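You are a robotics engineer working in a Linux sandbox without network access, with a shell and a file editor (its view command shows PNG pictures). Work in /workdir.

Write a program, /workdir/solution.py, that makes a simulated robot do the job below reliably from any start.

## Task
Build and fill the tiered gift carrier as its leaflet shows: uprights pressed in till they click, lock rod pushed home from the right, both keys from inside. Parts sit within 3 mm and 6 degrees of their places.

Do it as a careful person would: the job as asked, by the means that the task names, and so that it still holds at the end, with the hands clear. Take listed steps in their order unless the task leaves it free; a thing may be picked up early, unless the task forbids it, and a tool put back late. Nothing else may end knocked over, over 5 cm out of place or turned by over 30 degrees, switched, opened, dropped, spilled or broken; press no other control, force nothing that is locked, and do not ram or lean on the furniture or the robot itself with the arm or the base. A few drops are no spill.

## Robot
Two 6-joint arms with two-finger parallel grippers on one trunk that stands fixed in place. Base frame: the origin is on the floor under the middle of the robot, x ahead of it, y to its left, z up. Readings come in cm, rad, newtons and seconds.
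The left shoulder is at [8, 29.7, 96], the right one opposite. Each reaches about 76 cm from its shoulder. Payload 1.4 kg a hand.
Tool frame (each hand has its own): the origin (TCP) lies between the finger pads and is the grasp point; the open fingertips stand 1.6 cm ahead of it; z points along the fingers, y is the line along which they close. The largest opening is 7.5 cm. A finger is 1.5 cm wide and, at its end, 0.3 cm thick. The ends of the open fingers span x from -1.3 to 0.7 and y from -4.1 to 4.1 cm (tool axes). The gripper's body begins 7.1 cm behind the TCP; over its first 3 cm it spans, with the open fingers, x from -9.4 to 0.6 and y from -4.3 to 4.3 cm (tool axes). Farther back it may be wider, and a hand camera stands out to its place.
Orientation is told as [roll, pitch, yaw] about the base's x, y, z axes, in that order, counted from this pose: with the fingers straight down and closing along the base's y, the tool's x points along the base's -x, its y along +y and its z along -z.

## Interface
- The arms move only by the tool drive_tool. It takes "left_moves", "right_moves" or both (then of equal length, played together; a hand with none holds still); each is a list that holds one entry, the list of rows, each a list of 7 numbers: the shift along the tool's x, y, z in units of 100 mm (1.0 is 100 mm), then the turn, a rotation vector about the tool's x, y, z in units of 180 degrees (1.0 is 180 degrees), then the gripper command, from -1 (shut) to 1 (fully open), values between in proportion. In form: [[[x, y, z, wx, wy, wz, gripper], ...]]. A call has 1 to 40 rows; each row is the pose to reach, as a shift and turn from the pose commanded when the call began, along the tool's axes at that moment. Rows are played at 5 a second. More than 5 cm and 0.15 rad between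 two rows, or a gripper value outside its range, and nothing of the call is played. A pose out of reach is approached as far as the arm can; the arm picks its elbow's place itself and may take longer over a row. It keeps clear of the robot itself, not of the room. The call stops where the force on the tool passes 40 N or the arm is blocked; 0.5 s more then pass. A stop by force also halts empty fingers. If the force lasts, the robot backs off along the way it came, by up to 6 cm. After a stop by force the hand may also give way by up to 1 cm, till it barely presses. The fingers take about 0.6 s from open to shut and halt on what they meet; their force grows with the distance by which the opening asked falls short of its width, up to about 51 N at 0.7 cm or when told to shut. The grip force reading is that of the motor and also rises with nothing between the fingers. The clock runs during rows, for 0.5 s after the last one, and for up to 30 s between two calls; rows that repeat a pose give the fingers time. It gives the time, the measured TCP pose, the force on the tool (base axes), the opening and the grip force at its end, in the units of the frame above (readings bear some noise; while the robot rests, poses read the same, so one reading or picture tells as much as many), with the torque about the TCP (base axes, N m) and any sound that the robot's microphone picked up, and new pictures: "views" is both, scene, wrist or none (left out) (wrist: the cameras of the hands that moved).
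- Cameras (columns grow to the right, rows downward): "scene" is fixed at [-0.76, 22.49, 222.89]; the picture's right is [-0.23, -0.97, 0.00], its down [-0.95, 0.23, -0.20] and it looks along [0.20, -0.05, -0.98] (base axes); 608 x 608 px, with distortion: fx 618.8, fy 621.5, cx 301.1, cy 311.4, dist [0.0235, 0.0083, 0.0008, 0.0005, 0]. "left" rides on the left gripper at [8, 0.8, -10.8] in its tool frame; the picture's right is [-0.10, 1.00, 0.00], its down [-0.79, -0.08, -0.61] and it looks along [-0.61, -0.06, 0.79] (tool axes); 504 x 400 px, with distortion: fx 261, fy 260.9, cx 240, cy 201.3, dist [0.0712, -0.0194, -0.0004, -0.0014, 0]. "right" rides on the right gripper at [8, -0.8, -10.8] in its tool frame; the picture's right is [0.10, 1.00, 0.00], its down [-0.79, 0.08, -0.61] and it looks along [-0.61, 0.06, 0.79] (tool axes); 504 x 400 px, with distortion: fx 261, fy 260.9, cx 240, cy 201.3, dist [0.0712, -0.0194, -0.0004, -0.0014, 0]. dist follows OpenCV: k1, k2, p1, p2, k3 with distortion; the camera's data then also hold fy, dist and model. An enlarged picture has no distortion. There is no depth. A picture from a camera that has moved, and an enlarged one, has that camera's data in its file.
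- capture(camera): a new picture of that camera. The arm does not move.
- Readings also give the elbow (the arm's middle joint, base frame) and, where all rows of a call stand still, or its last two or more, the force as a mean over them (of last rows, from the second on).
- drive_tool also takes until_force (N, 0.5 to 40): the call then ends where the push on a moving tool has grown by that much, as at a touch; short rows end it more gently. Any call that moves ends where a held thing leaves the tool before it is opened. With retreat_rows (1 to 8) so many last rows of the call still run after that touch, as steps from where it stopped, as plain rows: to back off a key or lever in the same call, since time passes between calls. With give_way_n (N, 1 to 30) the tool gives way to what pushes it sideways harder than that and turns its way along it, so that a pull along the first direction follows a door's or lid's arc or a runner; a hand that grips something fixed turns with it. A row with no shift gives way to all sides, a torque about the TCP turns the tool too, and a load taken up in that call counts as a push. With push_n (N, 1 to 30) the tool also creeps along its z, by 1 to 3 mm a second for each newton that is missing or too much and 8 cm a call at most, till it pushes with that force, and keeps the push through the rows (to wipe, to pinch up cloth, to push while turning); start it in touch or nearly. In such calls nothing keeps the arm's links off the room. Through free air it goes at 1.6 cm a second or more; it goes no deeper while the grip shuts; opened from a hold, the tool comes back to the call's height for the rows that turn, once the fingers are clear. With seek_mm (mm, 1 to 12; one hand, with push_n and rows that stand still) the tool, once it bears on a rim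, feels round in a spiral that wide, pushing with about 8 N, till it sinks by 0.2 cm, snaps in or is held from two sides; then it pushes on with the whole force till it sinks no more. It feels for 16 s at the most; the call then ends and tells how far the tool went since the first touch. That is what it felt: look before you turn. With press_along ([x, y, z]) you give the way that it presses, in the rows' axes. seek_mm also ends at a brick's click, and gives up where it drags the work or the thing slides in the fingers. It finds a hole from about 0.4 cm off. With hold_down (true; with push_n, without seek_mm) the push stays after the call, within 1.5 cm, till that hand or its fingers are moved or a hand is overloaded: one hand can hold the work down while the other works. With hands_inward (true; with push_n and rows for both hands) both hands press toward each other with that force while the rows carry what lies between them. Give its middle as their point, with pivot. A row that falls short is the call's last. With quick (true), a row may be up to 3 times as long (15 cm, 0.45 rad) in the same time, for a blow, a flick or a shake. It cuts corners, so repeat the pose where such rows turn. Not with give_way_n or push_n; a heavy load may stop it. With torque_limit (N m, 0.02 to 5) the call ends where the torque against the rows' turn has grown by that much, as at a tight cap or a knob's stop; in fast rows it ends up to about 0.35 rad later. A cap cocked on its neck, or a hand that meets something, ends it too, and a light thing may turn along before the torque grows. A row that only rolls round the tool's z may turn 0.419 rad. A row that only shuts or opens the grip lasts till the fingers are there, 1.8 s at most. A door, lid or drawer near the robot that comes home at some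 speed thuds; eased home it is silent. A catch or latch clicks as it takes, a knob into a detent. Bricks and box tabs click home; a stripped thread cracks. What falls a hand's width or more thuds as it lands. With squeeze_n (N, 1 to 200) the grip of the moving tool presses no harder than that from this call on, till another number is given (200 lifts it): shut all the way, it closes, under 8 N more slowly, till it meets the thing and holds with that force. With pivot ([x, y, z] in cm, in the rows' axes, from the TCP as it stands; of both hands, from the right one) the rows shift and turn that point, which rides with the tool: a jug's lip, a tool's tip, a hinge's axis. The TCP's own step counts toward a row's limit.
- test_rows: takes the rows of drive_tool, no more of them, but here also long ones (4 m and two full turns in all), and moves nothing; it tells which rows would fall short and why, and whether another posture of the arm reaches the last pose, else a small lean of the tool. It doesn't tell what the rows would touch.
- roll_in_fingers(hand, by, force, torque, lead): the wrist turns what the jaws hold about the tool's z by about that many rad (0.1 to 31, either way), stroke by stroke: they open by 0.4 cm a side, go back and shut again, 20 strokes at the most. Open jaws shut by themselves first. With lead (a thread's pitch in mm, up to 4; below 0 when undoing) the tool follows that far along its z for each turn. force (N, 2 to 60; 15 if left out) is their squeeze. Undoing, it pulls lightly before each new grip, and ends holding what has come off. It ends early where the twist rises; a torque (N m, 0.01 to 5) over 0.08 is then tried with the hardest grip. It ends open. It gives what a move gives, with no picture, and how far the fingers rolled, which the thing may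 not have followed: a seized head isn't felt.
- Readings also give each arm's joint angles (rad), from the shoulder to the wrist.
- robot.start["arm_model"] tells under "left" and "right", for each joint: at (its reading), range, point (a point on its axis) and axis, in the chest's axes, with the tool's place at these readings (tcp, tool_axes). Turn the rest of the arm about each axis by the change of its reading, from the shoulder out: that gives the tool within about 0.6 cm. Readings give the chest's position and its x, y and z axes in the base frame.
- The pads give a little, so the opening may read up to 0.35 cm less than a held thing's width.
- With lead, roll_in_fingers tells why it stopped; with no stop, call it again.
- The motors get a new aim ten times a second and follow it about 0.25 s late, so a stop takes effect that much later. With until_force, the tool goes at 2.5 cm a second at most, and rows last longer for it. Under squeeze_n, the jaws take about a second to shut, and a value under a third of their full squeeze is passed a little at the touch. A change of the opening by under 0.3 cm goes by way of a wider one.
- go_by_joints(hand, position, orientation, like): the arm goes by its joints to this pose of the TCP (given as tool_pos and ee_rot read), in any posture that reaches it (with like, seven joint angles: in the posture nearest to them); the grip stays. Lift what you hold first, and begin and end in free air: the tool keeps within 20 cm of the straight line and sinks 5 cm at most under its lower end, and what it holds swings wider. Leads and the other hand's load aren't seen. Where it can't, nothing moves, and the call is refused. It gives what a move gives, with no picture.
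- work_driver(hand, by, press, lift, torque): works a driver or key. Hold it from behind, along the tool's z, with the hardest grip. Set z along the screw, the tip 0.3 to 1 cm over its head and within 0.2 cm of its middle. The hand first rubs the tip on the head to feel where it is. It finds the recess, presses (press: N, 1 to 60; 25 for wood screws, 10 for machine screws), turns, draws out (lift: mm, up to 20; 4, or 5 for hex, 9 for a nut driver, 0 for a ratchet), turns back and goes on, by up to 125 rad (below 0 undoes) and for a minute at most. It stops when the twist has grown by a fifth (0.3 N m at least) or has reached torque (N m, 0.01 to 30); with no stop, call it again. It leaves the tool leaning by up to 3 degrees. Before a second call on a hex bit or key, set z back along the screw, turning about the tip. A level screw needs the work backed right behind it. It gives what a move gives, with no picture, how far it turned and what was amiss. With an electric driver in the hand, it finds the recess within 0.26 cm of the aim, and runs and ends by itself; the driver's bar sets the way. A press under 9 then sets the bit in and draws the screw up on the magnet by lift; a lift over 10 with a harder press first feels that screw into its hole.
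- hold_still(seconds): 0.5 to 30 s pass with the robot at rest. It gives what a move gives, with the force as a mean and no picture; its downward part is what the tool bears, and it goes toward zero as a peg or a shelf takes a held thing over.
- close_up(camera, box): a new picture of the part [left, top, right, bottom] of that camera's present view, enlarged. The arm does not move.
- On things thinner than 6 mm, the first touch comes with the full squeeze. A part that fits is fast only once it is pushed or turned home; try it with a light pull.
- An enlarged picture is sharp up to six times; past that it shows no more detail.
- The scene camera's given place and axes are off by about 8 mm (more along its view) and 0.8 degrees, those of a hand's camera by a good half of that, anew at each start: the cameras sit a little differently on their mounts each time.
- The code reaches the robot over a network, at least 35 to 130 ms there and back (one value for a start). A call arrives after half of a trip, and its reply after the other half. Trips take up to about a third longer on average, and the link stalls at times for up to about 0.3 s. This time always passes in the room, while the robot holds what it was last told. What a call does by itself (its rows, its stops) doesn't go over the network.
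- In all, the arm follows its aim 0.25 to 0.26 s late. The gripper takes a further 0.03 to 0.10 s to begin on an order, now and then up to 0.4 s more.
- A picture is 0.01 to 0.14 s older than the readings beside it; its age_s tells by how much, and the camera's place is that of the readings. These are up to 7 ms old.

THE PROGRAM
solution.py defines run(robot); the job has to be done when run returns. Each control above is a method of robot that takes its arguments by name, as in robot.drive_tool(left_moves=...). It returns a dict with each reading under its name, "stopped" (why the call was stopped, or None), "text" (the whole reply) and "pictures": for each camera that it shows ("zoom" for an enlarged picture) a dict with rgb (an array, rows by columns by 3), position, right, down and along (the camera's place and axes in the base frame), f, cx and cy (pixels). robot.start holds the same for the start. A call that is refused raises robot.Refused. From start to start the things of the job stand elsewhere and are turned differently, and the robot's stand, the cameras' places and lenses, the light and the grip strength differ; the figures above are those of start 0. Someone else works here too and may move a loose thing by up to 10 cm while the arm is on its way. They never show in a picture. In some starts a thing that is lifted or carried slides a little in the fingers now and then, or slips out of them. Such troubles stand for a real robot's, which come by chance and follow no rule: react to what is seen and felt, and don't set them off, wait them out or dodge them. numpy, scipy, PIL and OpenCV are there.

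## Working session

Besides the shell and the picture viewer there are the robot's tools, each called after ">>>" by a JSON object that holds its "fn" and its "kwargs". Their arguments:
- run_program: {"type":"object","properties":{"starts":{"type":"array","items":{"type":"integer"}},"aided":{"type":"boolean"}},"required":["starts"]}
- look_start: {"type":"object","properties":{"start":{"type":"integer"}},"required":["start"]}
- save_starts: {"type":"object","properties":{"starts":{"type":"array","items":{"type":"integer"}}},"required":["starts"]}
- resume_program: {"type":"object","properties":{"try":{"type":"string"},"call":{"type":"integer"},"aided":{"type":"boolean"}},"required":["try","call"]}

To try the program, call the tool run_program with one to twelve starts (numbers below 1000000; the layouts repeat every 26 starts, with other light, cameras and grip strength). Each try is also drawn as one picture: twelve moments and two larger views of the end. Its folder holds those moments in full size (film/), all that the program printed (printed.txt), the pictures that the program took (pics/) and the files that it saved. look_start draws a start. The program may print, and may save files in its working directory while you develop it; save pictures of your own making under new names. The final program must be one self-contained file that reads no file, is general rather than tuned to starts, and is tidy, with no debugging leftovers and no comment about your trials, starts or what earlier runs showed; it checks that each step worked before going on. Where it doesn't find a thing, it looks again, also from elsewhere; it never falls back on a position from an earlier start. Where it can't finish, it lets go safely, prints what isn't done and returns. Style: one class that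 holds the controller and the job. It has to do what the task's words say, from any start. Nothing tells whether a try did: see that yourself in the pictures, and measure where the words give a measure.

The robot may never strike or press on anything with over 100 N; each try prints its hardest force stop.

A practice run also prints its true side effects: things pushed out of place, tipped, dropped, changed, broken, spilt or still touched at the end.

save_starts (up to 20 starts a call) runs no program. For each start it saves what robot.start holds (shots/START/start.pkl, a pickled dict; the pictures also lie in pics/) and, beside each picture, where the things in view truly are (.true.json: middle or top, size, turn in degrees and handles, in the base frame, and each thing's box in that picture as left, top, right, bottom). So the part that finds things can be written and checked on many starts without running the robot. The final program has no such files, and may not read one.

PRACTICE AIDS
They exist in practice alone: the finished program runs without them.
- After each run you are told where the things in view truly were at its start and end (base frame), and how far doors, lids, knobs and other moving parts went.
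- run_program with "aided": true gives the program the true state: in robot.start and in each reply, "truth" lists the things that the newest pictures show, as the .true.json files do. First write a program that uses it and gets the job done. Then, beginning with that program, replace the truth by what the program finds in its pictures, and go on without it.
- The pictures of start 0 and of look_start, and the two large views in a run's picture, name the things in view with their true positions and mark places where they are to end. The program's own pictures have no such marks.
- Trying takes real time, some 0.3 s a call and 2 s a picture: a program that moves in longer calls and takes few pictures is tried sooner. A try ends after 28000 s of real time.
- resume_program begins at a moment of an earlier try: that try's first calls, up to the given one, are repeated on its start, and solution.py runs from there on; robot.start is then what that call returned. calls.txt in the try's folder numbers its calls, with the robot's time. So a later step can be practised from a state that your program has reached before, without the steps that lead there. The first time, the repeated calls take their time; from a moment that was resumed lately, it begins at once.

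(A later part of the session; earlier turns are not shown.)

```bash
cd /workdir && ls src dev && wc -l src/* && cat mk.sh && cat dev/conf.py dev/conf_full.py
```

```text
dev:
addon.py
base0.py
conf.py
conf_drop.py
conf_full.py
errs.py
full.py
index.txt
judge.py
kin0.py
lib.py
mis.py
mont.py
moves.py
rect.py
replay.py
slides.py
sub.py
synth.py
tr.py
txt.py

src:
a_math.py
b_shapes.py
c_parts.py
d_fit.py
e_arm.py
e_find.py
f_class.py
g_motion.py
h_vision.py
i_plan.py
j_job.py
    92 src/a_math.py
   121 src/b_shapes.py
   241 src/c_parts.py
   213 src/d_fit.py
   104 src/e_arm.py
   120 src/e_find.py
   197 src/f_class.py
   185 src/g_motion.py
   185 src/h_vision.py
   200 src/i_plan.py
   552 src/j_job.py
  2210 total
#!/bin/bash
# mk.sh -> development build; mk.sh final -> the plain program
cd /workdir; cat src/[a-z]_*.py > solution.py
[ "$1" = final ] || printf "\n\nexec(compile(open('/workdir/dev/addon.py').read(), 'addon', 'exec'))\n" >> solution.py
python3 -m pyflakes solution.py 2>/dev/null; python3 -c "compile(open('solution.py').read(),'s','exec')"; wc -l solution.py
exec(open('/workdir/dev/conf_full.py').read())
def rest_no(c,p): return [k for k,r in enumerate(p.kind.rests) if r is rest_of(p.kind,c.pose_of(p))][0]
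def drop(c,part,height,angles):
    g=part.kind.grips; leg=c.stage_leg(part,g,[part.kind.rest]); others=c.bodies(p for p in c.parts if p is not part)
    leg.cost+=[max(0,9-min(gap_to(F[None,:3,3],others,9)[0],(F[:2,3]-c.area[0]).min()+2)) for F in leg.frames]
    plan=c.cheapest([c.pick_leg(part,g),leg]); c.take(plan); h=plan.hand; r=c.random
    for _ in range(600):
        F=pose(plan.goal[:3,3]+height*Z,turn(Z*r.uniform(0,7))@turn(angles[r.integers(len(angles))]*DEG)@part.kind.rest[:3,:3]); T=c.tool_for(h,F)
        if joint_room(h.arm,T)>0.1 and c.path_gaps(h,[joint_angles(h.arm,T)],c.obstacles(h))[0]>1.2:
            with suppress(Setback): c.travel(h,T); break
    else: c.say('NO TILT'); c.travel(h,c.tool_for(h,shifted(plan.goal,height*Z)))
    c.set_jaws(h,7.5); c.attach(part,c.table,c.pose_of(part),1,5); part.known=False; h.load=None
def right(c,name):
    for k in range(9):
        try:
            if c.lost(): c.recover()
            for p in c.known():
                if p.tumbled:
                    c.say('FOUND',p.name,rest_no(c,p),'%.2f'%p.credit,f3(c.middle(p))); c.identify(p); c.say('SEEN',p.name,p.known,rest_no(c,p),'%.2f'%p.credit,f3(c.middle(p)))
            up=[p for p in c.known() if rest_no(c,p)]
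            if not up and not c.lost(): break
            if up:
                t=time.time(); plan=c.righting(up[0]); c.say('RIGHTING',rest_no(c,up[0]),plan and (plan.hand.name,'%.1f'%plan.cost,plan.grip.width,f3(plan.pick[:3,2]),[k for k,r in enumerate(up[0].kind.rests) if r is rest_of(up[0].kind,plan.goal)]),'%.0fs'%(time.time()-t))
                if not plan: break
                c.carry_out(plan)
        except Setback as e:
            print('trouble: %s'%e)
            with suppress(Setback): c.recover()
    c.say('END',name,[(p.name,rest_no(c,p)) for p in c.parts if p.name==name])
DROPS=(46,)
PLAN=[('key',5,[80*Y,-80*Y]),('tin',7,[80*X,-80*X]),('finger',6,[65*Y,-65*Y]),('key',5,[70*X,-70*X]),('tin',9,[110*X,-110*X]),('finger',9,[100*Y,-100*Y]),('key',9,[110*Y,-110*Y,100*X,-100*X])]
def main(c):
    if c.done<0: c.survey(); c.done=0; c.save('survey')
    while c.done<len(PLAN):
        name,height,angles=PLAN[c.done]; parts=[p for p in c.known() if p.name==name and not rest_no(c,p)]
        try: drop(c,sorted(parts,key=lambda p:c.middle(p)[0])[c.done//3%len(parts)],height,angles)
        except Exception as e: print('drop failed: %r'%e); c.recover()
        right(c,name); c.done+=1; c.save('d%d'%c.done)
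    c.finish()
if int(os.getcwd().split('start')[-1]) not in DROPS: exec(open('/workdir/dev/conf_full.py').read())
WRAP='survey overview scan take choose withdraw let_go set_down put_away advance snap_in line_up insert do park travel recover push_home confirm back_out search_table attempt finish watch examine reach_for drop_off nudge identify foresight'.split()
STOP=16
def main(c):
    try:
        if c.done<0: c.survey(); c.done=0; c.save('survey')
        if c.done==0: c.bring_forward()
        while c.done<min(STOP,len(c.steps)):
            c.do(c.steps[c.done]); c.done+=1; c.save('s%d'%c.done)
    except Setback as e: _print('Stopped',e)
    c.finish()
    _print('done',c.done)
```

```bash
cd /workdir && cat src/j_job.py
```

```text
    # ------------------------------------------------------------ keeping track of the parts

    def lost(self):
        return [part for part in self.parts if not part.known]

    def around(self, part, margin=3.0):
        return apply(self.pose_of(part), corners(part.shape.hull.min(0) - margin, part.shape.hull.max(0) + margin))

    def review(self, views):
        """Forget the loose parts that the views don't show where they were, and search them for all that is lost."""
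        for view in views:
            self.study(view)
            for part in self.known():
                if part.parent is self.table and part is not self.base and part.amount > 15 and part.match < 0.75:
                    part.known, part.credit = part.match > 0.35, min(part.credit, 0.72)
        self.find(views)

    def overview(self):
        for hand in self.hands:
            if not hand.load:
                self.park(hand)
        if self.base.known:
            for _ in range(2):
                self.look(self.scene, self.around(self.base, 12), self.base, (4, 4, 0), (0, 0, 12))
        self.review([self.picture(self.scene, ring((45, y, self.height()), Z, 30)) for y in (-42, 0, 42)])

    def scan(self, x, y):
        """Look down on the table from high above this spot."""
        hand = self.hands[int(y < 0)]
        spot = flat(x, y, self.height() + 22, math.atan2(y - 30 * hand.side, x) / 2)
        tools = np.array([spot @ pose(rotation=turn(-Y * tilt * DEG) @ DOWN) for tilt in range(0, 41, 10)])
        with suppress(Setback):
            self.park(self.other(hand))
            self.travel(hand, tools[np.minimum(joint_room(hand.arm, tools), 0.1).argmax()], 7.5)
            self.review([self.picture(hand.camera)])

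    def close_view(self, part, margin):
        """A picture of a loose part: from a hand if one gets there, or else from above."""
        hand = self.hands[int(self.middle(part)[1] < 0)]
        try:
            self.park(self.other(hand))
            self.travel(hand, self.vantage(hand, part, freedom(pose(self.middle(part)), 0.1, 1)), 7.5)
            return self.picture(hand.camera, self.around(part, margin))
        except Setback:
            return self.picture(self.scene, self.around(part, 12))

    def guesses(self, part, view):
        """For each way that a part can rest, its best sighting near where it is thought to be: (credit, pose, view)."""
        others, screens, best = [other for other in self.parts if other is not part], self.screens([part]), []
        colours = without(view, colour_map(view, self.height()), self.bodies(others))
        for rest in part.kind.rests:
            near = [(worth, frame, view) for worth, frame in
                    sightings(view, colours, part.kind, rest, part.colours, self.height(), screens)
                    if np.linalg.norm(apply(frame, part.shape.middle) - self.middle(part)) < 1 + part.shape.radius]
            best.append(max([(FAINT, None, view)] + near, key=lambda guess: guess[0]))
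        return best

    def identify(self, part):
        """Find out which way up a part lies that may have tumbled, from above and from close by together."""
        for hand in self.hands:
            self.park(hand)
        above = self.guesses(part, self.picture(self.scene, self.around(part, 4)))
        close = self.guesses(part, view := self.close_view(part, 4))
        pair = max(zip(above, close), key=lambda pair: pair[0][0] + pair[1][0])
        worth, frame, source = max(pair, key=lambda guess: guess[0])
        if worth > FAINT:
            self.lay(part, frame, 0.5, 4, source.camera)
        self.study(view)
        part.known, part.tumbled = worth > FAINT or part.match > 0.6, False

    def search_table(self):
        """Look for the lost parts from ever farther off the places where they were seen last."""
        spots = [(x, y) for x in (30, 46) for y in (-52, -36, -20, -6, 6, 20, 36, 52)]
        while spots and self.lost():
            last = self.pose_of(self.lost()[0])[:2, 3]
            spots.sort(key=lambda spot: np.linalg.norm(last - spot))
            self.scan(*spots.pop(0))

    def survey(self):
        for hand in self.hands:
            self.sight_jaws(hand)
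        self.overview()
        self.fence()
        for y in (-30, -5, 30, 5):
            self.scan(38, y)
        self.fence()
        for part in sorted(self.parts, key=lambda part: -self.middle(part)[1]):
            if part.known and part.credit < SURE:
                self.review([self.close_view(part, 7)])
        self.search_table()
        if not self.base.known:
            raise Setback('the base is not found')
        self.base.credit, self.surveyed = 1.0, True
        self.fence()

    # ------------------------------------------------------------ taking and letting go

    def reach_for(self, plan):
        """Bring the open jaws around a part, looking on the way; tell how the part will sit in them."""
        part, hand = plan.part, plan.hand
        planned = self.pose_of(part)
        hold = inverse(planned) @ plan.pick
        self.park(self.other(hand))
        self.travel(hand, plan.pick @ pose(-5 * Z), min(7.5, plan.grip.width + 1.0))
        self.loosen(part, pose(self.middle(part)), (0.2, 0.2, 0), (0, 0, 2))
        spots = [(other, self.middle(other)) for other in self.known()]
        self.review([self.picture(hand.camera), self.picture(self.scene, ring(self.middle(part), Z, 20))])
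        if any(not other.known or np.linalg.norm(self.middle(other) - spot) > 2 for other, spot in spots):
            raise Setback('something has been moved')
        for back in (2.0, 0.0):
            self.look(hand.camera, self.around(part), part, (0.5, 0.5, 0), (0, 0, 7))
            part.known = part.match > 0.5
            if not part.known or apart(planned @ hold, self.pose_of(part) @ hold)[0] > 1.5:
                raise Setback('it has been moved')
            if gap_between(self.gripper(self.pose_of(part) @ hold, hand.opening), self.obstacles(hand, part)) < 0:
                raise Setback('something lies in the way')
            unloaded = hand.force[2]
            self.glide(hand, self.pose_of(part) @ hold @ pose(-back * Z), 1.0)
        self.close_in(hand, self.pose_of(part) @ hold, 0.12, TIP * Z)
        for _ in range(6):
            if hand.force[2] > unloaded + 5:
                self.aim_at(hand, shifted(hand.aim, 0.12 * Z))
        miss = apply(inverse(self.pose_of(hand)) @ self.pose_of(part) @ hold, TIP * Z) - TIP * Z
        return pose(miss * (1, 0, 1)) @ inverse(plan.grip.tool)

    def take(self, plan):
        """Grip a part and, if it lies on the table, lift it."""
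        part, hand, width = plan.part, plan.hand, plan.grip.width
        seat, lying = self.reach_for(plan), part.parent is self.table
        try:
            self.set_jaws(hand, 0.0, squeeze_n=part.kind.squeeze)
            if not max(0.15, width - 0.6) < hand.opening < width + 0.4:
                raise Setback('the jaws have not closed on it as they should')
        except Setback:
            self.unsettle(part, (0.5, 0.5, 0), (0, 0, 8))
            self.set_jaws(hand, min(7.5, max(width, hand.opening) + 1.0))
            raise
        tool = self.pose_of(hand)
        self.attach(part, hand, tool @ seat, (0.12, 0.06, 0.12), (1.5, 3, 1.5), tool)
        self.forget(hand.haze, 1.0)
        hand.load, hand.width = part, width
        if lying:
            self.glide(hand, shifted(tool, 3 * Z), 1.0)
            self.check_load(hand)

    def holds(self, hand):
        """Whether the load is still there. Slack jaws are given the time to shut."""
        if hand.load and hand.squeeze < 3:
            self.note(self.call('hold_still', seconds=1.5))
        return hand.load is not None and hand.opening > max(0.15, hand.width - 0.6)

    def check_grip(self, hand):
        if not self.holds(hand):
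            raise Setback('it has slipped from the jaws')

    def check_load(self, hand):
        """Make sure of the load, and of how it sits in the jaws."""
        self.check_grip(hand)
        self.look(hand.camera, self.around(hand.load), hand.load)
        if hand.load.match < 0.4:
            raise Setback('it has shifted in the jaws')

    def withdraw(self, hand, distance=4.0):
        """Take the hand off the work along the freest of a few straight ways."""
        tool, obstacles = self.pose_of(hand), self.obstacles(hand)

        def worth(way):
            tools = np.array([shifted(tool, way * distance * share) for share in (0.12, 0.25, 0.5, 0.75, 1)])
            gaps = [gap_between(self.gripper(other, hand.opening), obstacles) for other in tools]
            return min(gaps) + 0.05 * sum(gaps) - (joint_room(hand.arm, tools).min() < 0.02)

        self.glide(hand, shifted(tool, distance * max((-tool[:3, 2], Z, unit(Z - tool[:3, 2])), key=worth)), 1.0)

    def let_go(self, hand, parent, frame):
        part, hand.load = hand.load, None
        self.attach(part, parent, frame, 0.15, 1.5)
        self.set_jaws(hand, hand.width + 0.7)
        self.withdraw(hand)

    def drop_off(self, hand):
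        """The last resort: lower the load where it is, till it rests on something, and let go."""
        part = hand.load
        depth = apply(self.pose_of(part), part.shape.hull)[:, 2].min() - self.height()
        with suppress(Setback):
            self.advance(hand, shifted(self.pose_of(hand), -depth * Z), -Z, searches=0)
        self.let_go(hand, self.table, self.pose_of(part))
        self.unsettle(part, 0.5, 6)

    def set_down(self, hand, frame):
        """Lay the load on the table."""
        part = hand.load
        self.travel(hand, self.tool_for(hand, shifted(frame, 2.5 * Z)))
        self.look(hand.camera, None, part)
        self.advance(hand, self.tool_for(hand, shifted(frame, -0.1 * Z)), -Z, searches=0)
        self.let_go(hand, self.table, frame)
        self.lay(part, frame, 0.3, 3, hand.camera)
        self.look(hand.camera, self.around(part), part, (0.7, 0.7, 0), (0, 0, 10))

    def put_away(self, hand):
        """Lay the load on any free spot that this grip allows."""
        part, frame = hand.load, self.pose_of(hand.load)
        leg = self.stage_leg(part, [Record(tool=inverse(frame) @ self.pose_of(hand), width=hand.width)], part.kind.rests)
        leg.cost += [0.02 * apart(spot, frame)[0] + 4 * (rest_of(part.kind, spot) is not part.kind.rest) for spot in leg.frames]
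        self.set_down(hand, self.best_of(leg, only=hand)[2])

    def recover(self):
        """After a setback: free the hands and find out where everything is."""
        for hand in self.hands:
            with suppress(Setback):
                if apart(hand.aim, hand.reading)[0] > 1.1:
                    self.aim_at(hand, blend(hand.aim, hand.reading, 0.7))
            with suppress(Setback):
                if hand.load and not self.holds(hand):
                    self.attach(hand.load, self.table, self.pose_of(hand.load), 1, 5)
                    hand.load.known, hand.load = False, None
                    self.set_jaws(hand, hand.width + 0.7)
            with suppress(Setback):
                if self.path_gaps(hand, [self.posture(hand)], self.obstacles(hand))[0] < 1.5:
                    self.withdraw(hand)
        self.overview()
        for hand in self.hands:
            if hand.load:
                self.put_away(hand)
                self.overview()
        self.search_table()

    # ------------------------------------------------------------ fitting a part

    def tool_for(self, hand, frame):
        """The pose of the tool at which its load has this one."""
        return frame @ inverse(self.pose_of(hand.load)) @ self.pose_of(hand)

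    def wiggle(self, hand, way, radius):
        """Lead the command out across the way and back in again, in two turns of a spiral."""
        aside, shares = np.linalg.svd(way[None])[2][1:], np.linspace(0, 1, 21)[1:, None]
        angles = 2 * math.pi * (2 * shares + self.random.random())
        offsets = radius * np.sin(math.pi * shares ** 0.7) * np.c_[np.cos(angles), np.sin(angles)] @ aside
        self.play(hand, [shifted(hand.aim, offset) for offset in offsets])

    def advance(self, hand, tool, way, point=(0, 0, 0), slack=0.15, enough=0.3, searches=5):
        """Go on to a pose in moves that keep a point on its line; tell whether less than `enough` of the way is left.

        The command leads by a centimetre at the most. Where the hand is held back, it slides about under that light push.
        """
        def way_left():
            return (apply(tool, point) - apply(self.pose_of(hand), point)) @ way

        start = left = least = way_left()
        lead, stalls, searched = 0.0, 0, 0
        while left > slack and stalls < 14 and apart(hand.aim, hand.reading)[0] < 2.0:
            stride = min(left, 2.5, 0.35 + start - left) if lead < 0.4 else min(left, 0.35, 1.0 - lead)
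            if lead > 0.8 and stalls >= 2 * searched + 2:
                if searched == (min(searches, 1) if left < enough else searches):
                    break
                self.wiggle(hand, way, 0.45 + 0.14 * searched)
                stride, searched = 0.0, searched + 1
            else:
                self.glide(hand, shifted(tool, -way * (left - stride)), 0.8)
            gain, left = left - way_left(), way_left()
            lead = max(0.0, lead + stride - gain) * (0.6 if gain > 0.25 else 1)
            stalls, searched, least = (0, 0, left) if left < least - 0.25 else (stalls + 1, searched, least)
        if lead > 0.5:
            self.aim_at(hand, shifted(hand.aim, -way * (lead - 0.3)))
        return left < enough

    def nose(self, hand, place, way):
        """The corners of the load that go first, in the tool's frame."""
        hull = hand.load.shape.hull
        depths = hull @ (place[:3, :3].T @ way)
        return apply(inverse(self.pose_of(hand)) @ self.pose_of(hand.load), hull[depths > depths.max() - 0.6])

    def watch(self, hand, nose):
        """Look at the load and the carrier where they meet, from above and from the hand."""
        self.check_grip(hand)
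        spot = apply(self.pose_of(hand), nose)
        focus = corners(spot.min(0) - 5, spot.max(0) + 5)
        self.look(self.scene, focus, self.base, (0.7, 0.7, 0), (0, 0, 3))
        above = self.agreement(self.family(self.base))
        self.look(hand.camera, focus, None if hand.guides else hand.load)
        support, shown = above + self.agreement(self.family(self.base))
        if support < 0.45 * shown - 8:
            raise Setback('the carrier has moved')
        for hole, axis in product(hand.guides, (1, 2)):
            rod, base = self.pose_of(hand.load), self.pose_of(self.base)
            point = apply(rod, X * apply(inverse(rod) @ base, hole)[0])
            self.pin(hand, point, base[:3, axis], (point - apply(base, hole)) @ base[:3, axis])

    def line_up(self, hand, step, place, way, tolerance):
        """Bring the load to a pose in the base's frame, correcting and looking in turn."""
        heading = self.site(step)[:3, :3] @ way
        for _ in range(4):
            nose, tool = self.nose(hand, place, way), self.tool_for(hand, self.site(step) @ place)
            if joint_room(hand.arm, self.reading_for(hand, tool)) < 0:
                raise Setback('the arm does not reach')
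            free = hand.aim @ inverse(hand.reading)
            there = self.close_in(hand, tool, tolerance, nose.mean(0), heading)
            if not there:
                self.aim_at(hand, shifted(free @ hand.reading, -0.9 * heading), 0.8)
                self.shaken(hand)
            self.watch(hand, nose)
            change = apply(self.tool_for(hand, self.site(step) @ place), nose) - apply(tool, nose)
            if there and np.linalg.norm(change, axis=1).max() < 1.5 * tolerance:
                return

    def snap_in(self, hand, point, clicks, most=30):
        """Press down at a point that rides with the tool, ever harder, till there is another click; then ease off."""
        start, free = hand.reading, hand.aim
        for _ in range(most // 3):
            if self.clicks == clicks:
                upright = pose(apply(hand.reading, point)) @ pose(rotation=start[:3, :3]) @ pose(-point)
                lead = joint_angles(hand.arm, hand.aim) + bends(hand.arm, hand.angles, apply(hand.reading, point), -3 * Z)
                lead += 0.5 * (joint_angles(hand.arm, upright) - joint_angles(hand.arm, hand.reading))
                self.aim_at(hand, chain(hand.arm, lead)[0], 0.6)
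        self.aim_at(hand, hand.reading @ inverse(start) @ shifted(free, 0.4 * Z), 1.0)

    def shaken(self, hand):
        """After a touch, the base may have moved on the table, the parts in their places and the load in the jaws."""
        self.loosen(self.base, self.pose_of(self.base), (0.15, 0.15, 0), (0, 0, 0.7))
        for step in self.steps:
            if step.done and step.kind in TIERS:
                self.loosen(step.part, self.pose_of(step.part), (0.03, 0.03, 0), (0, 0, 0.2))
        if hand.load:
            self.loosen(hand.load, self.pose_of(hand), (0.1, 0.02, 0.1), (0.3, 2, 0.3))

    def lag(self, hand, step, goal, nose):
        """How far the load's leading corners are from where the goal has them, in the base's axes."""
        site = self.site(step)
        return (apply(self.tool_for(hand, site @ goal), nose) - apply(self.pose_of(hand), nose)) @ site[:3, :3]

    def pass_gate(self, hand, step, gate, goal, way, lined_up):
        """Line the load up at a gate and take it on to the next."""
        kind, clicks = hand.load.kind, self.clicks
        for number in range(4):
            if number or not lined_up:
                self.line_up(hand, step, gate, way, 0.15)
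            site, start, nose = self.site(step), hand.aim, self.nose(hand, goal, way)
            tool, pressed = self.tool_for(hand, site @ goal), step.kind == 'upright'
            if step.kind == 'key':
                self.feel(hand, self.pose_of(hand), -Z, 0.6, 0.8)
                self.aim_at(hand, shifted(hand.aim, 0.3 * Z))
                tool[2, 3] = self.pose_of(hand)[2, 3]
            through = self.advance(hand, tool, site[:3, :3] @ way, nose.mean(0), 0.45 if pressed else 0.15, kind.engaged)
            if through and pressed:
                self.snap_in(hand, nose.mean(0), clicks)
            self.shaken(hand)
            if through and step.kind in TIERS:
                point = apply(self.pose_of(hand), nose.mean(0))
                self.pin(hand, point, site[:3, 0], -self.lag(hand, step, goal, nose).mean(0)[0])
            if self.clicks > clicks and pressed:
                return
            if through and not pressed:
                self.watch(hand, nose)
                if (self.lag(hand, step, goal, nose) @ way).max() < kind.engaged + 0.15:
                    return
            self.aim_at(hand, start, 0.8)
        raise Setback('it does not go in')

    def insert(self, plan, step):
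        """Take the load in through the gates of its path, from outside or from where it already is, and let go."""
        hand, part, path = plan.hand, plan.part, plan.path
        way = np.round(unit(path[-1][:3, 3] - path[-2][:3, 3]))
        if plan.astray:
            gates = [gate for gate in path[1:-2] if self.lag(hand, step, gate, np.zeros(3)) @ way > 0] + path[-2:]
        else:
            self.travel(hand, self.tool_for(hand, self.site(step) @ path[0]))
            self.shaken(hand)
            self.check_load(hand)
            self.line_up(hand, step, path[0], way, 0.4)
            gates = path[1:]
        try:
            for gate, goal in zip(gates, gates[1:]):
                hand.guides = [hole for hole in step.holes if apply(gate, part.shape.hull)[:, 0].min() < hole[0] - 1]
                aside = np.cross(self.lag(hand, step, gate, self.nose(hand, gate, way)), way)
                self.pass_gate(hand, step, gate, goal, way, gate is not gates[0] and np.abs(aside).max() < 0.15)
        except Setback:
            self.back_out(hand, step, path[0], -way)
            raise
        finally:
            hand.guides = []
        step.seat = min((step.place @ twin for twin in part.kind.twins), key=lambda place: apart(place, path[-1])[1])
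        step.part = part
        self.let_go(hand, self.base, self.site(step) @ (path[-1] if step.kind == 'key' else step.seat))

    def back_out(self, hand, step, gate, way):
        """Take the load straight back out as far as a gate; what won't come out is let go where it is."""
        if self.holds(hand):
            heading, distance = self.site(step)[:3, :3] @ way, self.lag(hand, step, gate, np.zeros(3)) @ way
            with suppress(Setback):
                if self.advance(hand, shifted(self.pose_of(hand), distance * heading), heading, slack=0.5, enough=1.2):
                    return
            self.let_go(hand, self.base, self.pose_of(hand.load))

    def freedoms(self, step):
        """The ways in which a part may miss its place: a frame, and shifts along and turns about its axes."""
        shape = step.part.shape
        frame = self.site(step) @ step.place @ pose(shape.middle)
        if step.part.kind.pushes:
            return frame, (0.3, 0.03, 0.01), (0, 0, 3 * (step.kind == 'key'))
        return frame, 0.3, np.array([20, 20, 20 * (step.kind != 'tin')]) / shape.radius

    def examine(self, hand, step):
        """Find out afresh how a part sits in its place; tell whether the pictures show it."""
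        part, scores = step.part, np.zeros(2)
        for camera in (hand.camera, self.scene):
            view = self.picture(camera, self.around(part))
            self.study(view, self.base, (0.5, 0.5, 0), (0, 0, 2))
            if camera is hand.camera:
                self.loosen(part, *self.freedoms(step))
            self.see(view, [part])
            scores += self.agreement([part])
        return scores[0] >= 0.5 * scores[1]

    def misfit(self, step):
        """How far a part's middle is from its place, how far its highest corner is above it, and how it is turned."""
        shape, error = step.part.shape, inverse(self.site(step)) @ self.pose_of(step.part)
        rise = (apply(error, shape.hull) - apply(step.seat, shape.hull))[:, 2].max()
        return apply(error, shape.middle) - apply(step.seat, shape.middle), rise, turn_of(error @ inverse(step.seat))[2]

    def nudge(self, hand, start, end, way, press, aside):
        """Push with the fingertips from one pose to another and on to a stop, bear to one side, and come back."""
        self.close_in(hand, shifted(start, -0.6 * way), 0.15, TIP * Z, way)
        free = hand.aim
        self.feel(hand, start, way, press, 0.5 * (end[:3, 3] - start[:3, 3]) @ way)
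        self.feel(hand, end, way, press, 1.2)
        if np.linalg.norm(aside) > 0.2:
            self.aim_at(hand, shifted(hand.aim, aside), 0.3)
        self.aim_at(hand, free, 0.8)

    def push_home(self, step):
        """Push a part to its stop with the tips of the shut jaws; a key is squared up against its upright as well."""
        part, site = step.part, self.site(step)
        way = site[:3, :3] @ unit(-step.path[-1] * (1, 1, 0))
        frames = [site @ step.place @ twin for twin in part.kind.twins]
        leg = self.make_leg(part, part.kind.pushes, frames, [0.3 * way, -2 * way, 2 * Z - 2 * way], 0.0, 0.0, 0.0)
        parked = [[0.5 * (apart(self.pose_of(hand), site)[0] > 40)] for hand in self.hands]
        hand, tool, frame = self.best_of(leg, self.grip_costs(part, part.kind.pushes) + parked)
        part.failed.append((hand, inverse(frame) @ tool))
        tool, back = inverse(site) @ tool, part.shape.middle + inverse(site @ step.seat)[:3, :3] @ -way * part.shape.radius
        self.park(self.other(hand))
        self.travel(hand, shifted(site @ tool, 2 * Z - 2 * way), 0.0)
        for press in (0.9, 1.2, 1.2, 1.4, 1.4):
            self.examine(hand, step)
            (offset, _, yaw), site = self.misfit(step), self.site(step)
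            if press > 1 and abs(offset[0]) < 0.15 and abs(yaw) < 3 * DEG:
                break
            start = shifted(site @ tool, apply(self.pose_of(part), back) - apply(site @ step.seat, back))
            self.nudge(hand, start, site @ tool, way, press, np.clip(9 * yaw, -0.9, 0.9) * np.cross(Z, way))
            self.attach(part, self.base, site @ step.seat, 0.04, 0.3)
            self.shaken(hand)
        self.withdraw(hand)

    def confirm(self, step):
        """See from a good viewpoint that a part sits in its place, unless it has clicked in."""
        part = step.part
        hand = min(self.hands, key=lambda hand: apart(self.pose_of(hand), self.pose_of(part))[0])
        if step.kind != 'upright':
            with suppress(Setback):
                self.travel(hand, self.vantage(hand, part, freedom(*self.freedoms(step))), 6.0)
            shown = self.examine(hand, step) or step.kind == 'rod'
            offset, rise, yaw = self.misfit(step)
            if part.kind.pushes and shown:
                if abs(offset[0]) > 0.28 or abs(yaw) > 5.5 * DEG:
                    raise Setback('it is not home')
            elif not shown or np.linalg.norm(offset[:2]) > 0.6 or rise > 0.5:
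                step.part, part.known = None, shown
                raise Setback('it does not sit in its place')
        shift, swing = part.kind.play
        self.attach(part, self.base, self.site(step) @ step.seat, (shift, shift, 0.03), (0.2, 0.2, swing))
        if step.kind == 'upright':
            for camera in (hand.camera, self.scene):
                self.look(camera, self.around(part), self.base)
        step.done = True

    # ------------------------------------------------------------ the job

    def carry_out(self, plan, step=None):
        part = plan.part
        upset = rest_of(part.kind, self.pose_of(part)) is not part.kind.rest
        try:
            self.take(plan)
            self.insert(plan, step) if plan.path else self.set_down(plan.hand, plan.goal)
        except Setback:
            part.failed.append((plan.hand, plan.grip.tool))
            raise
        part.tumbled = upset and rest_of(part.kind, plan.goal) is part.kind.rest

    def bring_forward(self):
        """Parts behind the carrier that would get out of reach are first laid where a hand can take them later."""
        for part in self.known():
            for _ in range(3 * (self.middle(part)[0] > self.middle(self.base)[0] + 8)):
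                try:
                    if part.known and (plan := self.foresight(part)):
                        self.carry_out(plan)
                    break
                except Setback as trouble:
                    print(f'bringing the {part.name} forward: {trouble}')
                    with suppress(Setback):
                        self.recover()

    def attempt(self, step):
        for number in range(8):
            if step.part is None:
                for part in self.known():
                    if part.tumbled:
                        self.identify(part)
                self.carry_out(self.choose(step, number == 0), step)
        if step.part is None:
            raise Setback('no grip serves')
        if step.part.kind.pushes:
            self.push_home(step)
        self.confirm(step)

    def do(self, step):
        for number in range(8):
            try:
                if number or self.lost():
                    self.recover()
                return self.attempt(step)
            except Setback as trouble:
                print(f'{step.name}: {trouble}')
        raise Setback(f'the {step.name} could not be fitted')

    def finish(self):
        """Leave the hands empty and clear of the work."""
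        for way_out in (self.put_away, self.put_away, self.drop_off):
            for hand in self.hands:
                with suppress(Setback):
                    if hand.load:
                        way_out(hand)
        for hand in self.hands * 3:
            try:
                self.park(hand)
            except Setback:
                with suppress(Setback):
                    self.withdraw(hand)

    def build(self):
        try:
            self.survey()
            self.bring_forward()
            for step in self.steps:
                self.do(step)
        except Setback as trouble:
            print(f'Stopped: {trouble}')
        self.finish()
        missing = [step.name for step in self.steps if not step.done]
        print('Not done: ' + ', '.join(missing) if missing else 'The carrier is built.')


def run(robot):
    CarrierBuilder(robot).build()
```

```bash
cd /workdir && cat src/h_vision.py src/f_class.py
```

```text
    # ------------------------------------------------------------ looking

    def picture(self, camera, points=None):
        """A new picture, enlarged so that it just holds the points."""
        size = camera.lens.size
        half, middle = size / 2, size / 2
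        if points is not None:
            pixels, depths = project(Record(frame=self.pose_of(camera), **vars(camera.lens)), points)
            pixels, finest = np.clip(pixels, 0, size), 0.028 * camera.lens.f / max(depths.mean(), 1.0)
            half = min(max((np.ptp(pixels, axis=0) / size).max() + 0.04, 1 / 6, finest), 1) * size / 2
            middle = np.clip((pixels.min(0) + pixels.max(0)) / 2, half, size - half)
        reply = self.call('close_up', camera=camera.name, box=np.r_[middle - half, middle + half].round().astype(int).tolist())
        view = make_view(reply['pictures']['zoom'], self.pose_of(camera))
        view.camera = camera
        return view

    def screens(self, leave=()):
        """All that can hide something: both arms and the parts."""
        parts = [part for part in self.parts if not among(part, leave)]
        return self.bodies(parts) + [body for hand in self.hands for body in self.robot_bodies(hand)]

    def haze_rates(self, view, node):
        """How a node seems to shift with the state: a hand's camera misjudges the distance of the hand's load."""
        hand, rates = view.camera.parent, np.zeros((3, len(self.state)))
        if hand and node is hand.load:
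            rates[:, hand.haze.start] = node.kind.haze * unit(self.middle(node) - view.frame[:3, 3])
        return rates

    def see(self, view, nodes, least=0.55, others=None):
        """Fit the nodes' shapes to the view together and learn from those that match. Each is told its match."""
        view.frame = self.pose_of(view.camera)
        owners = visible_edges(view, self.bodies(nodes), self.screens(nodes) if others is None else others, -10)
        amounts = np.bincount(owners.owner, owners.weight, len(nodes))
        for node in nodes:
            node.match, node.amount = 0.0, 0.0
        nodes = [node for node, amount in zip(nodes, amounts) if amount > 6]
        if not nodes:
            return
        rates = np.array([self.rates_of(node) for node in nodes]) - self.rates_of(view.camera)
        hazes = np.array([self.haze_rates(view, node) for node in nodes])
        rates[:, :3] += hazes
        sizes, axes = np.linalg.eigh(self.doubt)
        root = axes * np.sqrt(np.maximum(sizes, 0))
        sizes, axes = np.linalg.svd(np.vstack(rates) @ root, full_matrices=False)[1:]
        basis = root @ axes[sizes > 1e-5].T

        def posed(values):
            state = self.state + basis @ values
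            back = view.frame @ inverse(self.pose_of(view.camera, state))
            return [(node.shape, shifted(back @ self.pose_of(node, state), haze @ state)) for node, haze in zip(nodes, hazes)]

        result = fit(view, posed, rates @ basis, self.screens(nodes) if others is None else others, least)
        if result:
            self.state = self.state + basis @ result.values
            self.doubt = self.doubt - basis @ (np.eye(len(result.values)) - result.spread) @ basis.T
            view.frame = self.pose_of(view.camera)
            for node, match, amount in zip(nodes, result.matches, result.amounts):
                node.match, node.amount = min(1.0, match / node.shape.clarity), amount

    def known(self):
        return [part for part in self.parts if part.known]

    def agreement(self, parts):
        """How much of the parts' edges the last view confirmed, and how much it should have shown."""
        parts = [part for part in parts if part.known]
        return np.array([sum(part.match * part.amount for part in parts), sum(part.amount for part in parts)])

    def family(self, part):
        return [other for other in self.known() if other is part or other.parent is part]

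    def unsettle(self, part, shifts, turns):
        """Grow the doubt about a part in the ways that it can have shifted."""
        if part.parent.arm:
            self.loosen(part, self.pose_of(part.parent) @ pose(Z), (0.4, 0.02, 0.4), (0.7, 8, 0.7))
        else:
            self.loosen(part, pose(self.middle(part)), shifts, turns)

    def reconsider(self, view, prior, witnesses, good, doubt_more):
        """If the witnesses fit less than well, fit the view afresh with more doubt; keep that if it is clearly better.

        The prior is the estimate as it was before the view; it is returned with the doubt that proved right.
        """
        support, shown = self.agreement(witnesses)
        if shown < 8 or support > good * shown:
            return prior
        steady, scores = (self.state, self.doubt), [(part.match, part.amount) for part in self.known()]
        self.state, self.doubt = prior[0], prior[1].copy()
        doubt_more()
        looser = self.state, self.doubt
        self.see(view, self.known())
        better, visible = self.agreement(witnesses)
        if better > max(support + 2, (support / shown + 0.1) * visible, 0.55 * visible):
            return looser
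        self.state, self.doubt = steady
        for part, score in zip(self.known(), scores):
            part.match, part.amount = score
        return prior

    def study(self, view, suspect=None, shifts=0.5, turns=7):
        """Learn from a view. A poor fit may mean that the suspect has shifted, or that an arm is far off its reading."""
        prior = self.state, self.doubt
        self.see(view, self.known())
        if suspect:
            prior = self.reconsider(view, prior, self.family(suspect), 0.8, lambda: self.unsettle(suspect, shifts, turns))
        for hand in self.hands:
            witnesses = [part for part in self.known() if (part is hand.load) != (view.camera is hand.camera)]
            prior = self.reconsider(view, prior, witnesses, 0.7, lambda: self.distrust(hand))

    def look(self, camera, points=None, suspect=None, shifts=0.5, turns=7):
        self.study(self.picture(camera, points), suspect, shifts, turns)

    def blur(self, hand, tool, part, twists):
        """How much of the doubt (twists) about a part would be left after a picture taken with the tool there."""
        view = Record(frame=tool @ inverse(self.pose_of(hand)) @ self.pose_of(hand.camera), **vars(hand.camera.lens))
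        screens = self.bodies(other for other in self.parts if other is not part) + self.gripper(tool, 6.0)
        edges = visible_edges(view, self.bodies([part]), screens)
        rows = (edges.normals[:, None] @ edges.rates)[:, 0] @ twists
        return np.sqrt(np.trace(np.linalg.inv(rows.T @ (rows * edges.weight[:, None]) + np.eye(twists.shape[1]))))

    def sight_jaws(self, hand):
        """Learn how a camera sits on its hand from the open jaws."""
        tool = self.pose_of(hand)
        view = self.picture(hand.camera, apply(tool, corners((-2, -4.6, -2), (0.7, 4.6, 2.5))))
        jaws = [self.add_node(hand, inverse(tool) @ frame, shape=shape, known=True)
                for shape, frame in self.gripper(tool, hand.opening)[:2]]
        for jaw in jaws:
            self.loosen(jaw, tool, 0.04, 0.15)
        self.see(view, jaws, 0.5, [])

    def standing_at(self, point):
        """The known parts that take up this spot of the table."""
        spot = np.array([[*point[:2], self.height() + 0.6]])
        return [part for part in self.known()
                if gap_to(spot, [(block(part.shape.hull.min(0), part.shape.hull.max(0), 0), self.pose_of(part))])[0] < 0.4]

    def admit(self, view, candidates, doubtful, frame, worth):
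        """Take a sighting for one of the candidates, which are all alike; it ousts doubtful parts of less credit."""
        middle = apply(frame, candidates[0].shape.middle)
        rivals = self.standing_at(middle)
        for rival in rivals:
            if among(rival, candidates) and np.linalg.norm(self.middle(rival) - middle) < 2.5:
                rival.credit = max(rival.credit, worth)
        part = min(candidates, key=lambda part: part.known * (part.credit - 0.5 * among(part, rivals)))
        ousted = rivals + [part] if part.known else rivals
        if all(among(other, doubtful) and other.credit < worth - 0.03 for other in ousted):
            for other in ousted:
                other.known = False
            self.lay(part, frame, 0.5, 4, view.camera)
            self.see(view, [part], 0.5)
            part.known, part.credit, part.tumbled = part.match > 0.5, worth, self.surveyed and len(part.kind.rests) > 1

    def find(self, views):
        """Search the views for the parts that aren't known for sure, the large ones first."""
        for names in (('base', 'round', 'slotted', 'lid', 'bar', 'upright'), ('rod', 'finger', 'tin'), ('key',)):
            doubtful = [part for part in self.parts if part.name in names and not (part.known and part.credit > SURE)]
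            sorts, found = {}, []
            for part in doubtful:
                sorts.setdefault((part.name, *part.colours), []).append(part)
            for view in views if sorts else ():
                view.frame, screens = self.pose_of(view.camera), self.screens(doubtful)
                settled = self.bodies(part for part in self.parts if not among(part, doubtful))
                colours = without(view, colour_map(view, self.height()), settled)
                for alike in sorts.values():
                    kind, wanted, fallen = alike[0].kind, alike[0].colours, self.surveyed and not all(part.known for part in alike)
                    for rest in kind.rests if fallen else [kind.rest]:
                        found += [(worth, alike, view, inverse(view.frame) @ frame) for worth, frame in
                                  sightings(view, colours, kind, rest, wanted, self.height(), screens) if worth > FAINT]
            for worth, alike, view, local in sorted(found, key=lambda entry: -entry[0]):
                self.admit(view, alike, doubtful, self.pose_of(view.camera) @ local, worth)

    def lay(self, part, frame, shift, swing, camera):
        """Take a part as lying on the table where a camera shows it: it shares the errors of that camera's pose."""
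        rest = rest_of(part.kind, frame)
        spot = frame @ inverse(rest)
        point, yaw = pose((*spot[:2, 3], self.height())), yaw_of(spot) % (-math.pi if part is self.base else 2 * math.pi)
        frame = point @ flat(0, 0, 0, yaw) @ rest
        self.attach(part, self.table, frame, (shift, shift, 0.015), (0.1, 0.1, swing))
        rates = carried(inverse(point)) @ (self.rates_of(camera) - self.rates_of(self.table))
        sight = point[:3, 3] - self.pose_of(camera)[:3, 3]
        rates[:3] -= np.outer(sight / sight[2], rates[2])
        rates[3:5] = 0
        spread = np.eye(len(self.state))
        spread[part.slot] += carried(inverse(frame) @ point) @ rates
        self.doubt = spread @ self.doubt @ spread.T


# ---------------------------------------------------------------- the leaflet

TIERS = ('round', 'slotted', 'lid')
CLEARANCE = 2.0  # how far a travelling hand keeps from everything
FAINT = 0.6  # the credit up to which a sighting is passed over
SURE = 0.87  # the credit from which on a part is not taken for anything else


def leaflet():
    """The steps in their order. Places are in the base's frame: x to the right, y away from the robot, z up.

    A part comes in along its path of offsets from the place; it is lined up afresh at each of them.
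    """
    steps = []

    def add(name, kind, place, path, support=None, colours=None, holes=()):
        steps.append(Record(name=name, kind=kind, place=place, path=[np.array(offset, float) for offset in path],
                            support=support, colours=colours, holes=holes, part=None, seat=None, done=False))
        return steps[-1]

    def lowered(*heights):
        return [Z * height for height in heights]

    sides = (('left', -1), ('right', 1))
    uprights = [add(f'{name} upright', 'upright', flat(8.7 * side, 0, 1.8), lowered(3.0, 1.55)) for name, side in sides]
    lower = add('round-welled tray', 'round', flat(0, 0, 1.8), lowered(19.0, 17.4, 14.6, 1.0))
    for depth, y in (('back', 1), ('front', -1)):
        for name, side in sides:
            add(f'{depth} {name} tin', 'tin', flat(3.6 * side, 2.6 * y, 2.8), lowered(5.0, 1.3), lower,
                ['blue' if side == y else 'green'])
    upper = add('slotted tray', 'slotted', flat(0, 0, 5.7), lowered(15.1, 13.5, 10.7, 1.0), lower)
    for name, x, colours in (('left', -4.6, ['white']), ('right', 4.6, ['white']), ('middle', 0, ['orange', 'gold'])):
        add(f'{name} tea finger', 'finger', flat(x, 0, 6.7), lowered(5.0, 1.3), upper, colours)
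    add('lid', 'lid', flat(0, 0, 9.6), lowered(11.2, 9.6, 6.8, 1.0), upper)
    add('lock rod', 'rod', flat(9.28, 0, 11.9), [X * left for left in (21.1, 19.8, 18.5, 11.9, 10.6, 2.4, 1.1)],
        holes=np.array([(8.7, 0, 11.9), (0, 0, 11.9)]))
    add('handle bar', 'bar', flat(0, 0, 16.52), lowered(4.8, 3.35))
    for (name, side), upright in zip(sides, uprights):
        add(f'{name} key', 'key', flat(8.1 * side, 0, 17.72, math.pi * (side < 0)),
            [(-2.6 * side, 0, 1.6), (-2.5 * side, 0, 0.3)], upright)
    return steps


class Setback(Exception):
    """Something did not go as planned."""


class CarrierBuilder:
    """Keeps one joint estimate of the arms' errors, the cameras and the parts, and builds the carrier with it."""

    def __init__(self, robot):
        self.robot, start = robot, robot.start
        self.random = np.random.default_rng(0)
        self.kinds, self.steps = all_kinds(), leaflet()
        self.jaws, self.palm = (jaw_shape(-1), jaw_shape(1)), palm_shape()
        self.links = [block((-4, -4.5, -4), (4, 4.5, 30.5)), block((-5, -4, -4), (3.5, 4, 29)), wrist_shape()]
        self.trunk = trunk_shape(), np.eye(4)
        self.state, self.doubt = np.zeros(0), np.zeros((0, 0))
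        self.table = self.add_node(None, flat(0, 0, 74))
        self.loosen(self.table, self.table.local, (0, 0, 0.3), 0)
        self.scene = self.add_camera('scene', None, camera_frame(start['pictures']['scene']), (0.8, 0.8, 1.5), 0.8)
        self.hands = [self.add_hand(name, side) for name, side in (('left', 1), ('right', -1))]
        self.parts = [self.add_part('base', ['wood'])] + [self.add_part(step.kind, step.colours) for step in self.steps]
        self.base, self.stands, self.area, self.surveyed, self.clicks = self.parts[0], None, None, False, 0
        for hand in self.hands:
            hand.haze = self.allot(1)
        self.note(start)

    # ------------------------------------------------------------ the estimate

    def allot(self, count, variance=0.0):
        start = len(self.state)
        self.state, self.doubt = np.pad(self.state, (0, count)), np.pad(self.doubt, (0, count))
        self.doubt[start:, start:] = variance * np.eye(count)
        return slice(start, start + count)

    def forget(self, slot, variance=0.0):
        self.state[slot] = self.doubt[slot] = self.doubt[:, slot] = 0
        self.doubt[slot, slot] = variance * np.eye(slot.stop - slot.start)

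    def add_node(self, parent, local, **details):
        return Record(parent=parent, local=local, slot=self.allot(6), arm=None, **details)

    def add_camera(self, name, parent, frame, shifts, turns):
        local = frame if parent is None else inverse(parent.reading) @ frame
        camera = self.add_node(parent, local, name=name, lens=lens_of(self.robot.start['pictures'][name]))
        self.loosen(camera, frame, shifts, turns)
        return camera

    def add_hand(self, name, side):
        start = self.robot.start
        arm = make_arm(start['arm_model'][name], pose(start['chest position']))
        reading, angles = tool_reading(start, name)
        hand = Record(name=name, side=side, arm=arm, parent=None, slot=self.allot(24, 1.0), reading=reading, angles=angles,
                      aim=reading, errors=error_twists(arm, angles), asked=7.5, load=None, guides=[])
        hand.camera = self.add_camera(name, hand, camera_frame(start['pictures'][name]), (0.3, 0.3, 0.7), 0.35)
        return hand

    def add_part(self, name, colours):
        kind = self.kinds[name]
        return self.add_node(self.table, np.eye(4), name=name, kind=kind, shape=kind.shape, colours=colours or kind.colours,
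                             known=False, credit=0.0, failed=[], tumbled=False)

    def pose_of(self, node, state=None):
        state = self.state if state is None else state
        if node.arm:
            return screw(node.errors @ state[node.slot]) @ node.reading
        local = node.local @ screw(state[node.slot])
        return self.pose_of(node.parent, state) @ local if node.parent else local

    def middle(self, part):
        return apply(self.pose_of(part), part.shape.middle)

    def rates_of(self, node):
        """The twist of a node for each entry of the state."""
        rates = self.rates_of(node.parent) if node.parent else np.zeros((6, len(self.state)))
        rates[:, node.slot] = node.errors if node.arm else carried(self.pose_of(node))
        return rates

    def loosen(self, node, frame, shifts, turns):
        """Grow the doubt about a node by shifts (cm) along and turns (degrees) about the axes of a frame."""
        twists = carried(inverse(self.pose_of(node))) @ freedom(frame, shifts, turns)
        self.doubt[node.slot, node.slot] += twists @ twists.T

    def distrust(self, hand):
        """Grow the doubt about an arm's errors."""
        self.doubt[hand.slot, hand.slot] += np.diag([0.03] * 18 + [9.0] * 6)

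    def pin(self, hand, point, direction, miss):
        """Learn from touch: a point of the load is not `miss` off its line through the carrier, as was thought."""
        row = np.r_[direction, np.cross(point, direction)] @ (self.rates_of(hand.load) - self.rates_of(self.base))
        if miss ** 2 > 4 * (row @ self.doubt @ row + 0.08 ** 2):
            self.distrust(hand)
        gain = self.doubt @ row / (row @ self.doubt @ row + 0.08 ** 2)
        self.state, self.doubt = self.state - gain * miss, self.doubt - np.outer(gain, row @ self.doubt)

    def attach(self, part, parent, frame, shifts, turns, axes=None):
        """Start afresh with a part that is at about this pose and moves with the parent."""
        part.parent, part.local, part.known, part.credit = parent, inverse(self.pose_of(parent)) @ frame, True, 1.0
        self.forget(part.slot)
        self.loosen(part, pose(self.middle(part)) if axes is None else axes, shifts, turns)

    def note(self, reply):
        """Take in the readings. The part of a tool's error that no model explains is renewed as the arm moves."""
        for hand in self.hands:
            reading, angles = tool_reading(reply, hand.name)
            keep = math.exp(-max(0.0, np.linalg.norm(angles - hand.angles) - 0.002) / 0.6)
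            rest = slice(hand.slot.stop - 6, hand.slot.stop)
            self.state[rest] *= keep
            self.doubt[rest] *= keep
            self.doubt[:, rest] *= keep
            self.doubt[rest, rest] += (1 - keep ** 2) * np.eye(6)
            hand.reading, hand.angles, hand.errors = reading, angles, error_twists(hand.arm, angles)
            hand.opening, hand.squeeze = reply[hand.name + '_opening'], reply[hand.name + '_grasp_force']
            hand.force = np.array(reply[hand.name + '_contact_force'])

    def reading_for(self, hand, tool):
        """What the arm reads when its tool truly has this pose."""
        reading, angles = tool, hand.angles
        for _ in range(3):
            found = joint_angles(hand.arm, reading)
            angles = found if np.isfinite(found).all() else angles
            reading = screw(-error_twists(hand.arm, angles) @ self.state[hand.slot]) @ tool
        return reading

    def height(self):
        return self.pose_of(self.table)[2, 3]

    def bodies(self, parts):
        return [(part.shape, self.pose_of(part)) for part in parts if part.known]

    def gripper(self, tool, opening):
        jaws = [(jaw, tool @ pose(side * Y * opening / 2)) for jaw, side in zip(self.jaws, (-1, 1))]
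        return jaws + [(self.palm, tool)]

    def arm_bodies(self, hand, angles):
        """Blocks around the upper arm, the forearm and the wrist."""
        tool, axes, points = chain(hand.arm, angles)
        wrist = apply(tool, hand.arm.wrist_in_tool)
        frames = []
        for start, end in ((points[1], points[2]), (points[2], points[3]), (wrist, points[3])):
            ahead = unit(end - start)
            frames.append(pose(start, np.array([np.cross(axes[1], ahead), axes[1], ahead]).T))
        return list(zip(self.links, frames))

    def posture(self, hand):
        """The joint angles as they truly are."""
        angles = joint_angles(hand.arm, self.pose_of(hand))
        return angles if np.isfinite(angles).all() else hand.angles

    def robot_bodies(self, hand):
        return self.gripper(self.pose_of(hand), hand.opening) + self.arm_bodies(hand, self.posture(hand))

    def other(self, hand):
        return self.hands[hand is self.hands[0]]
```

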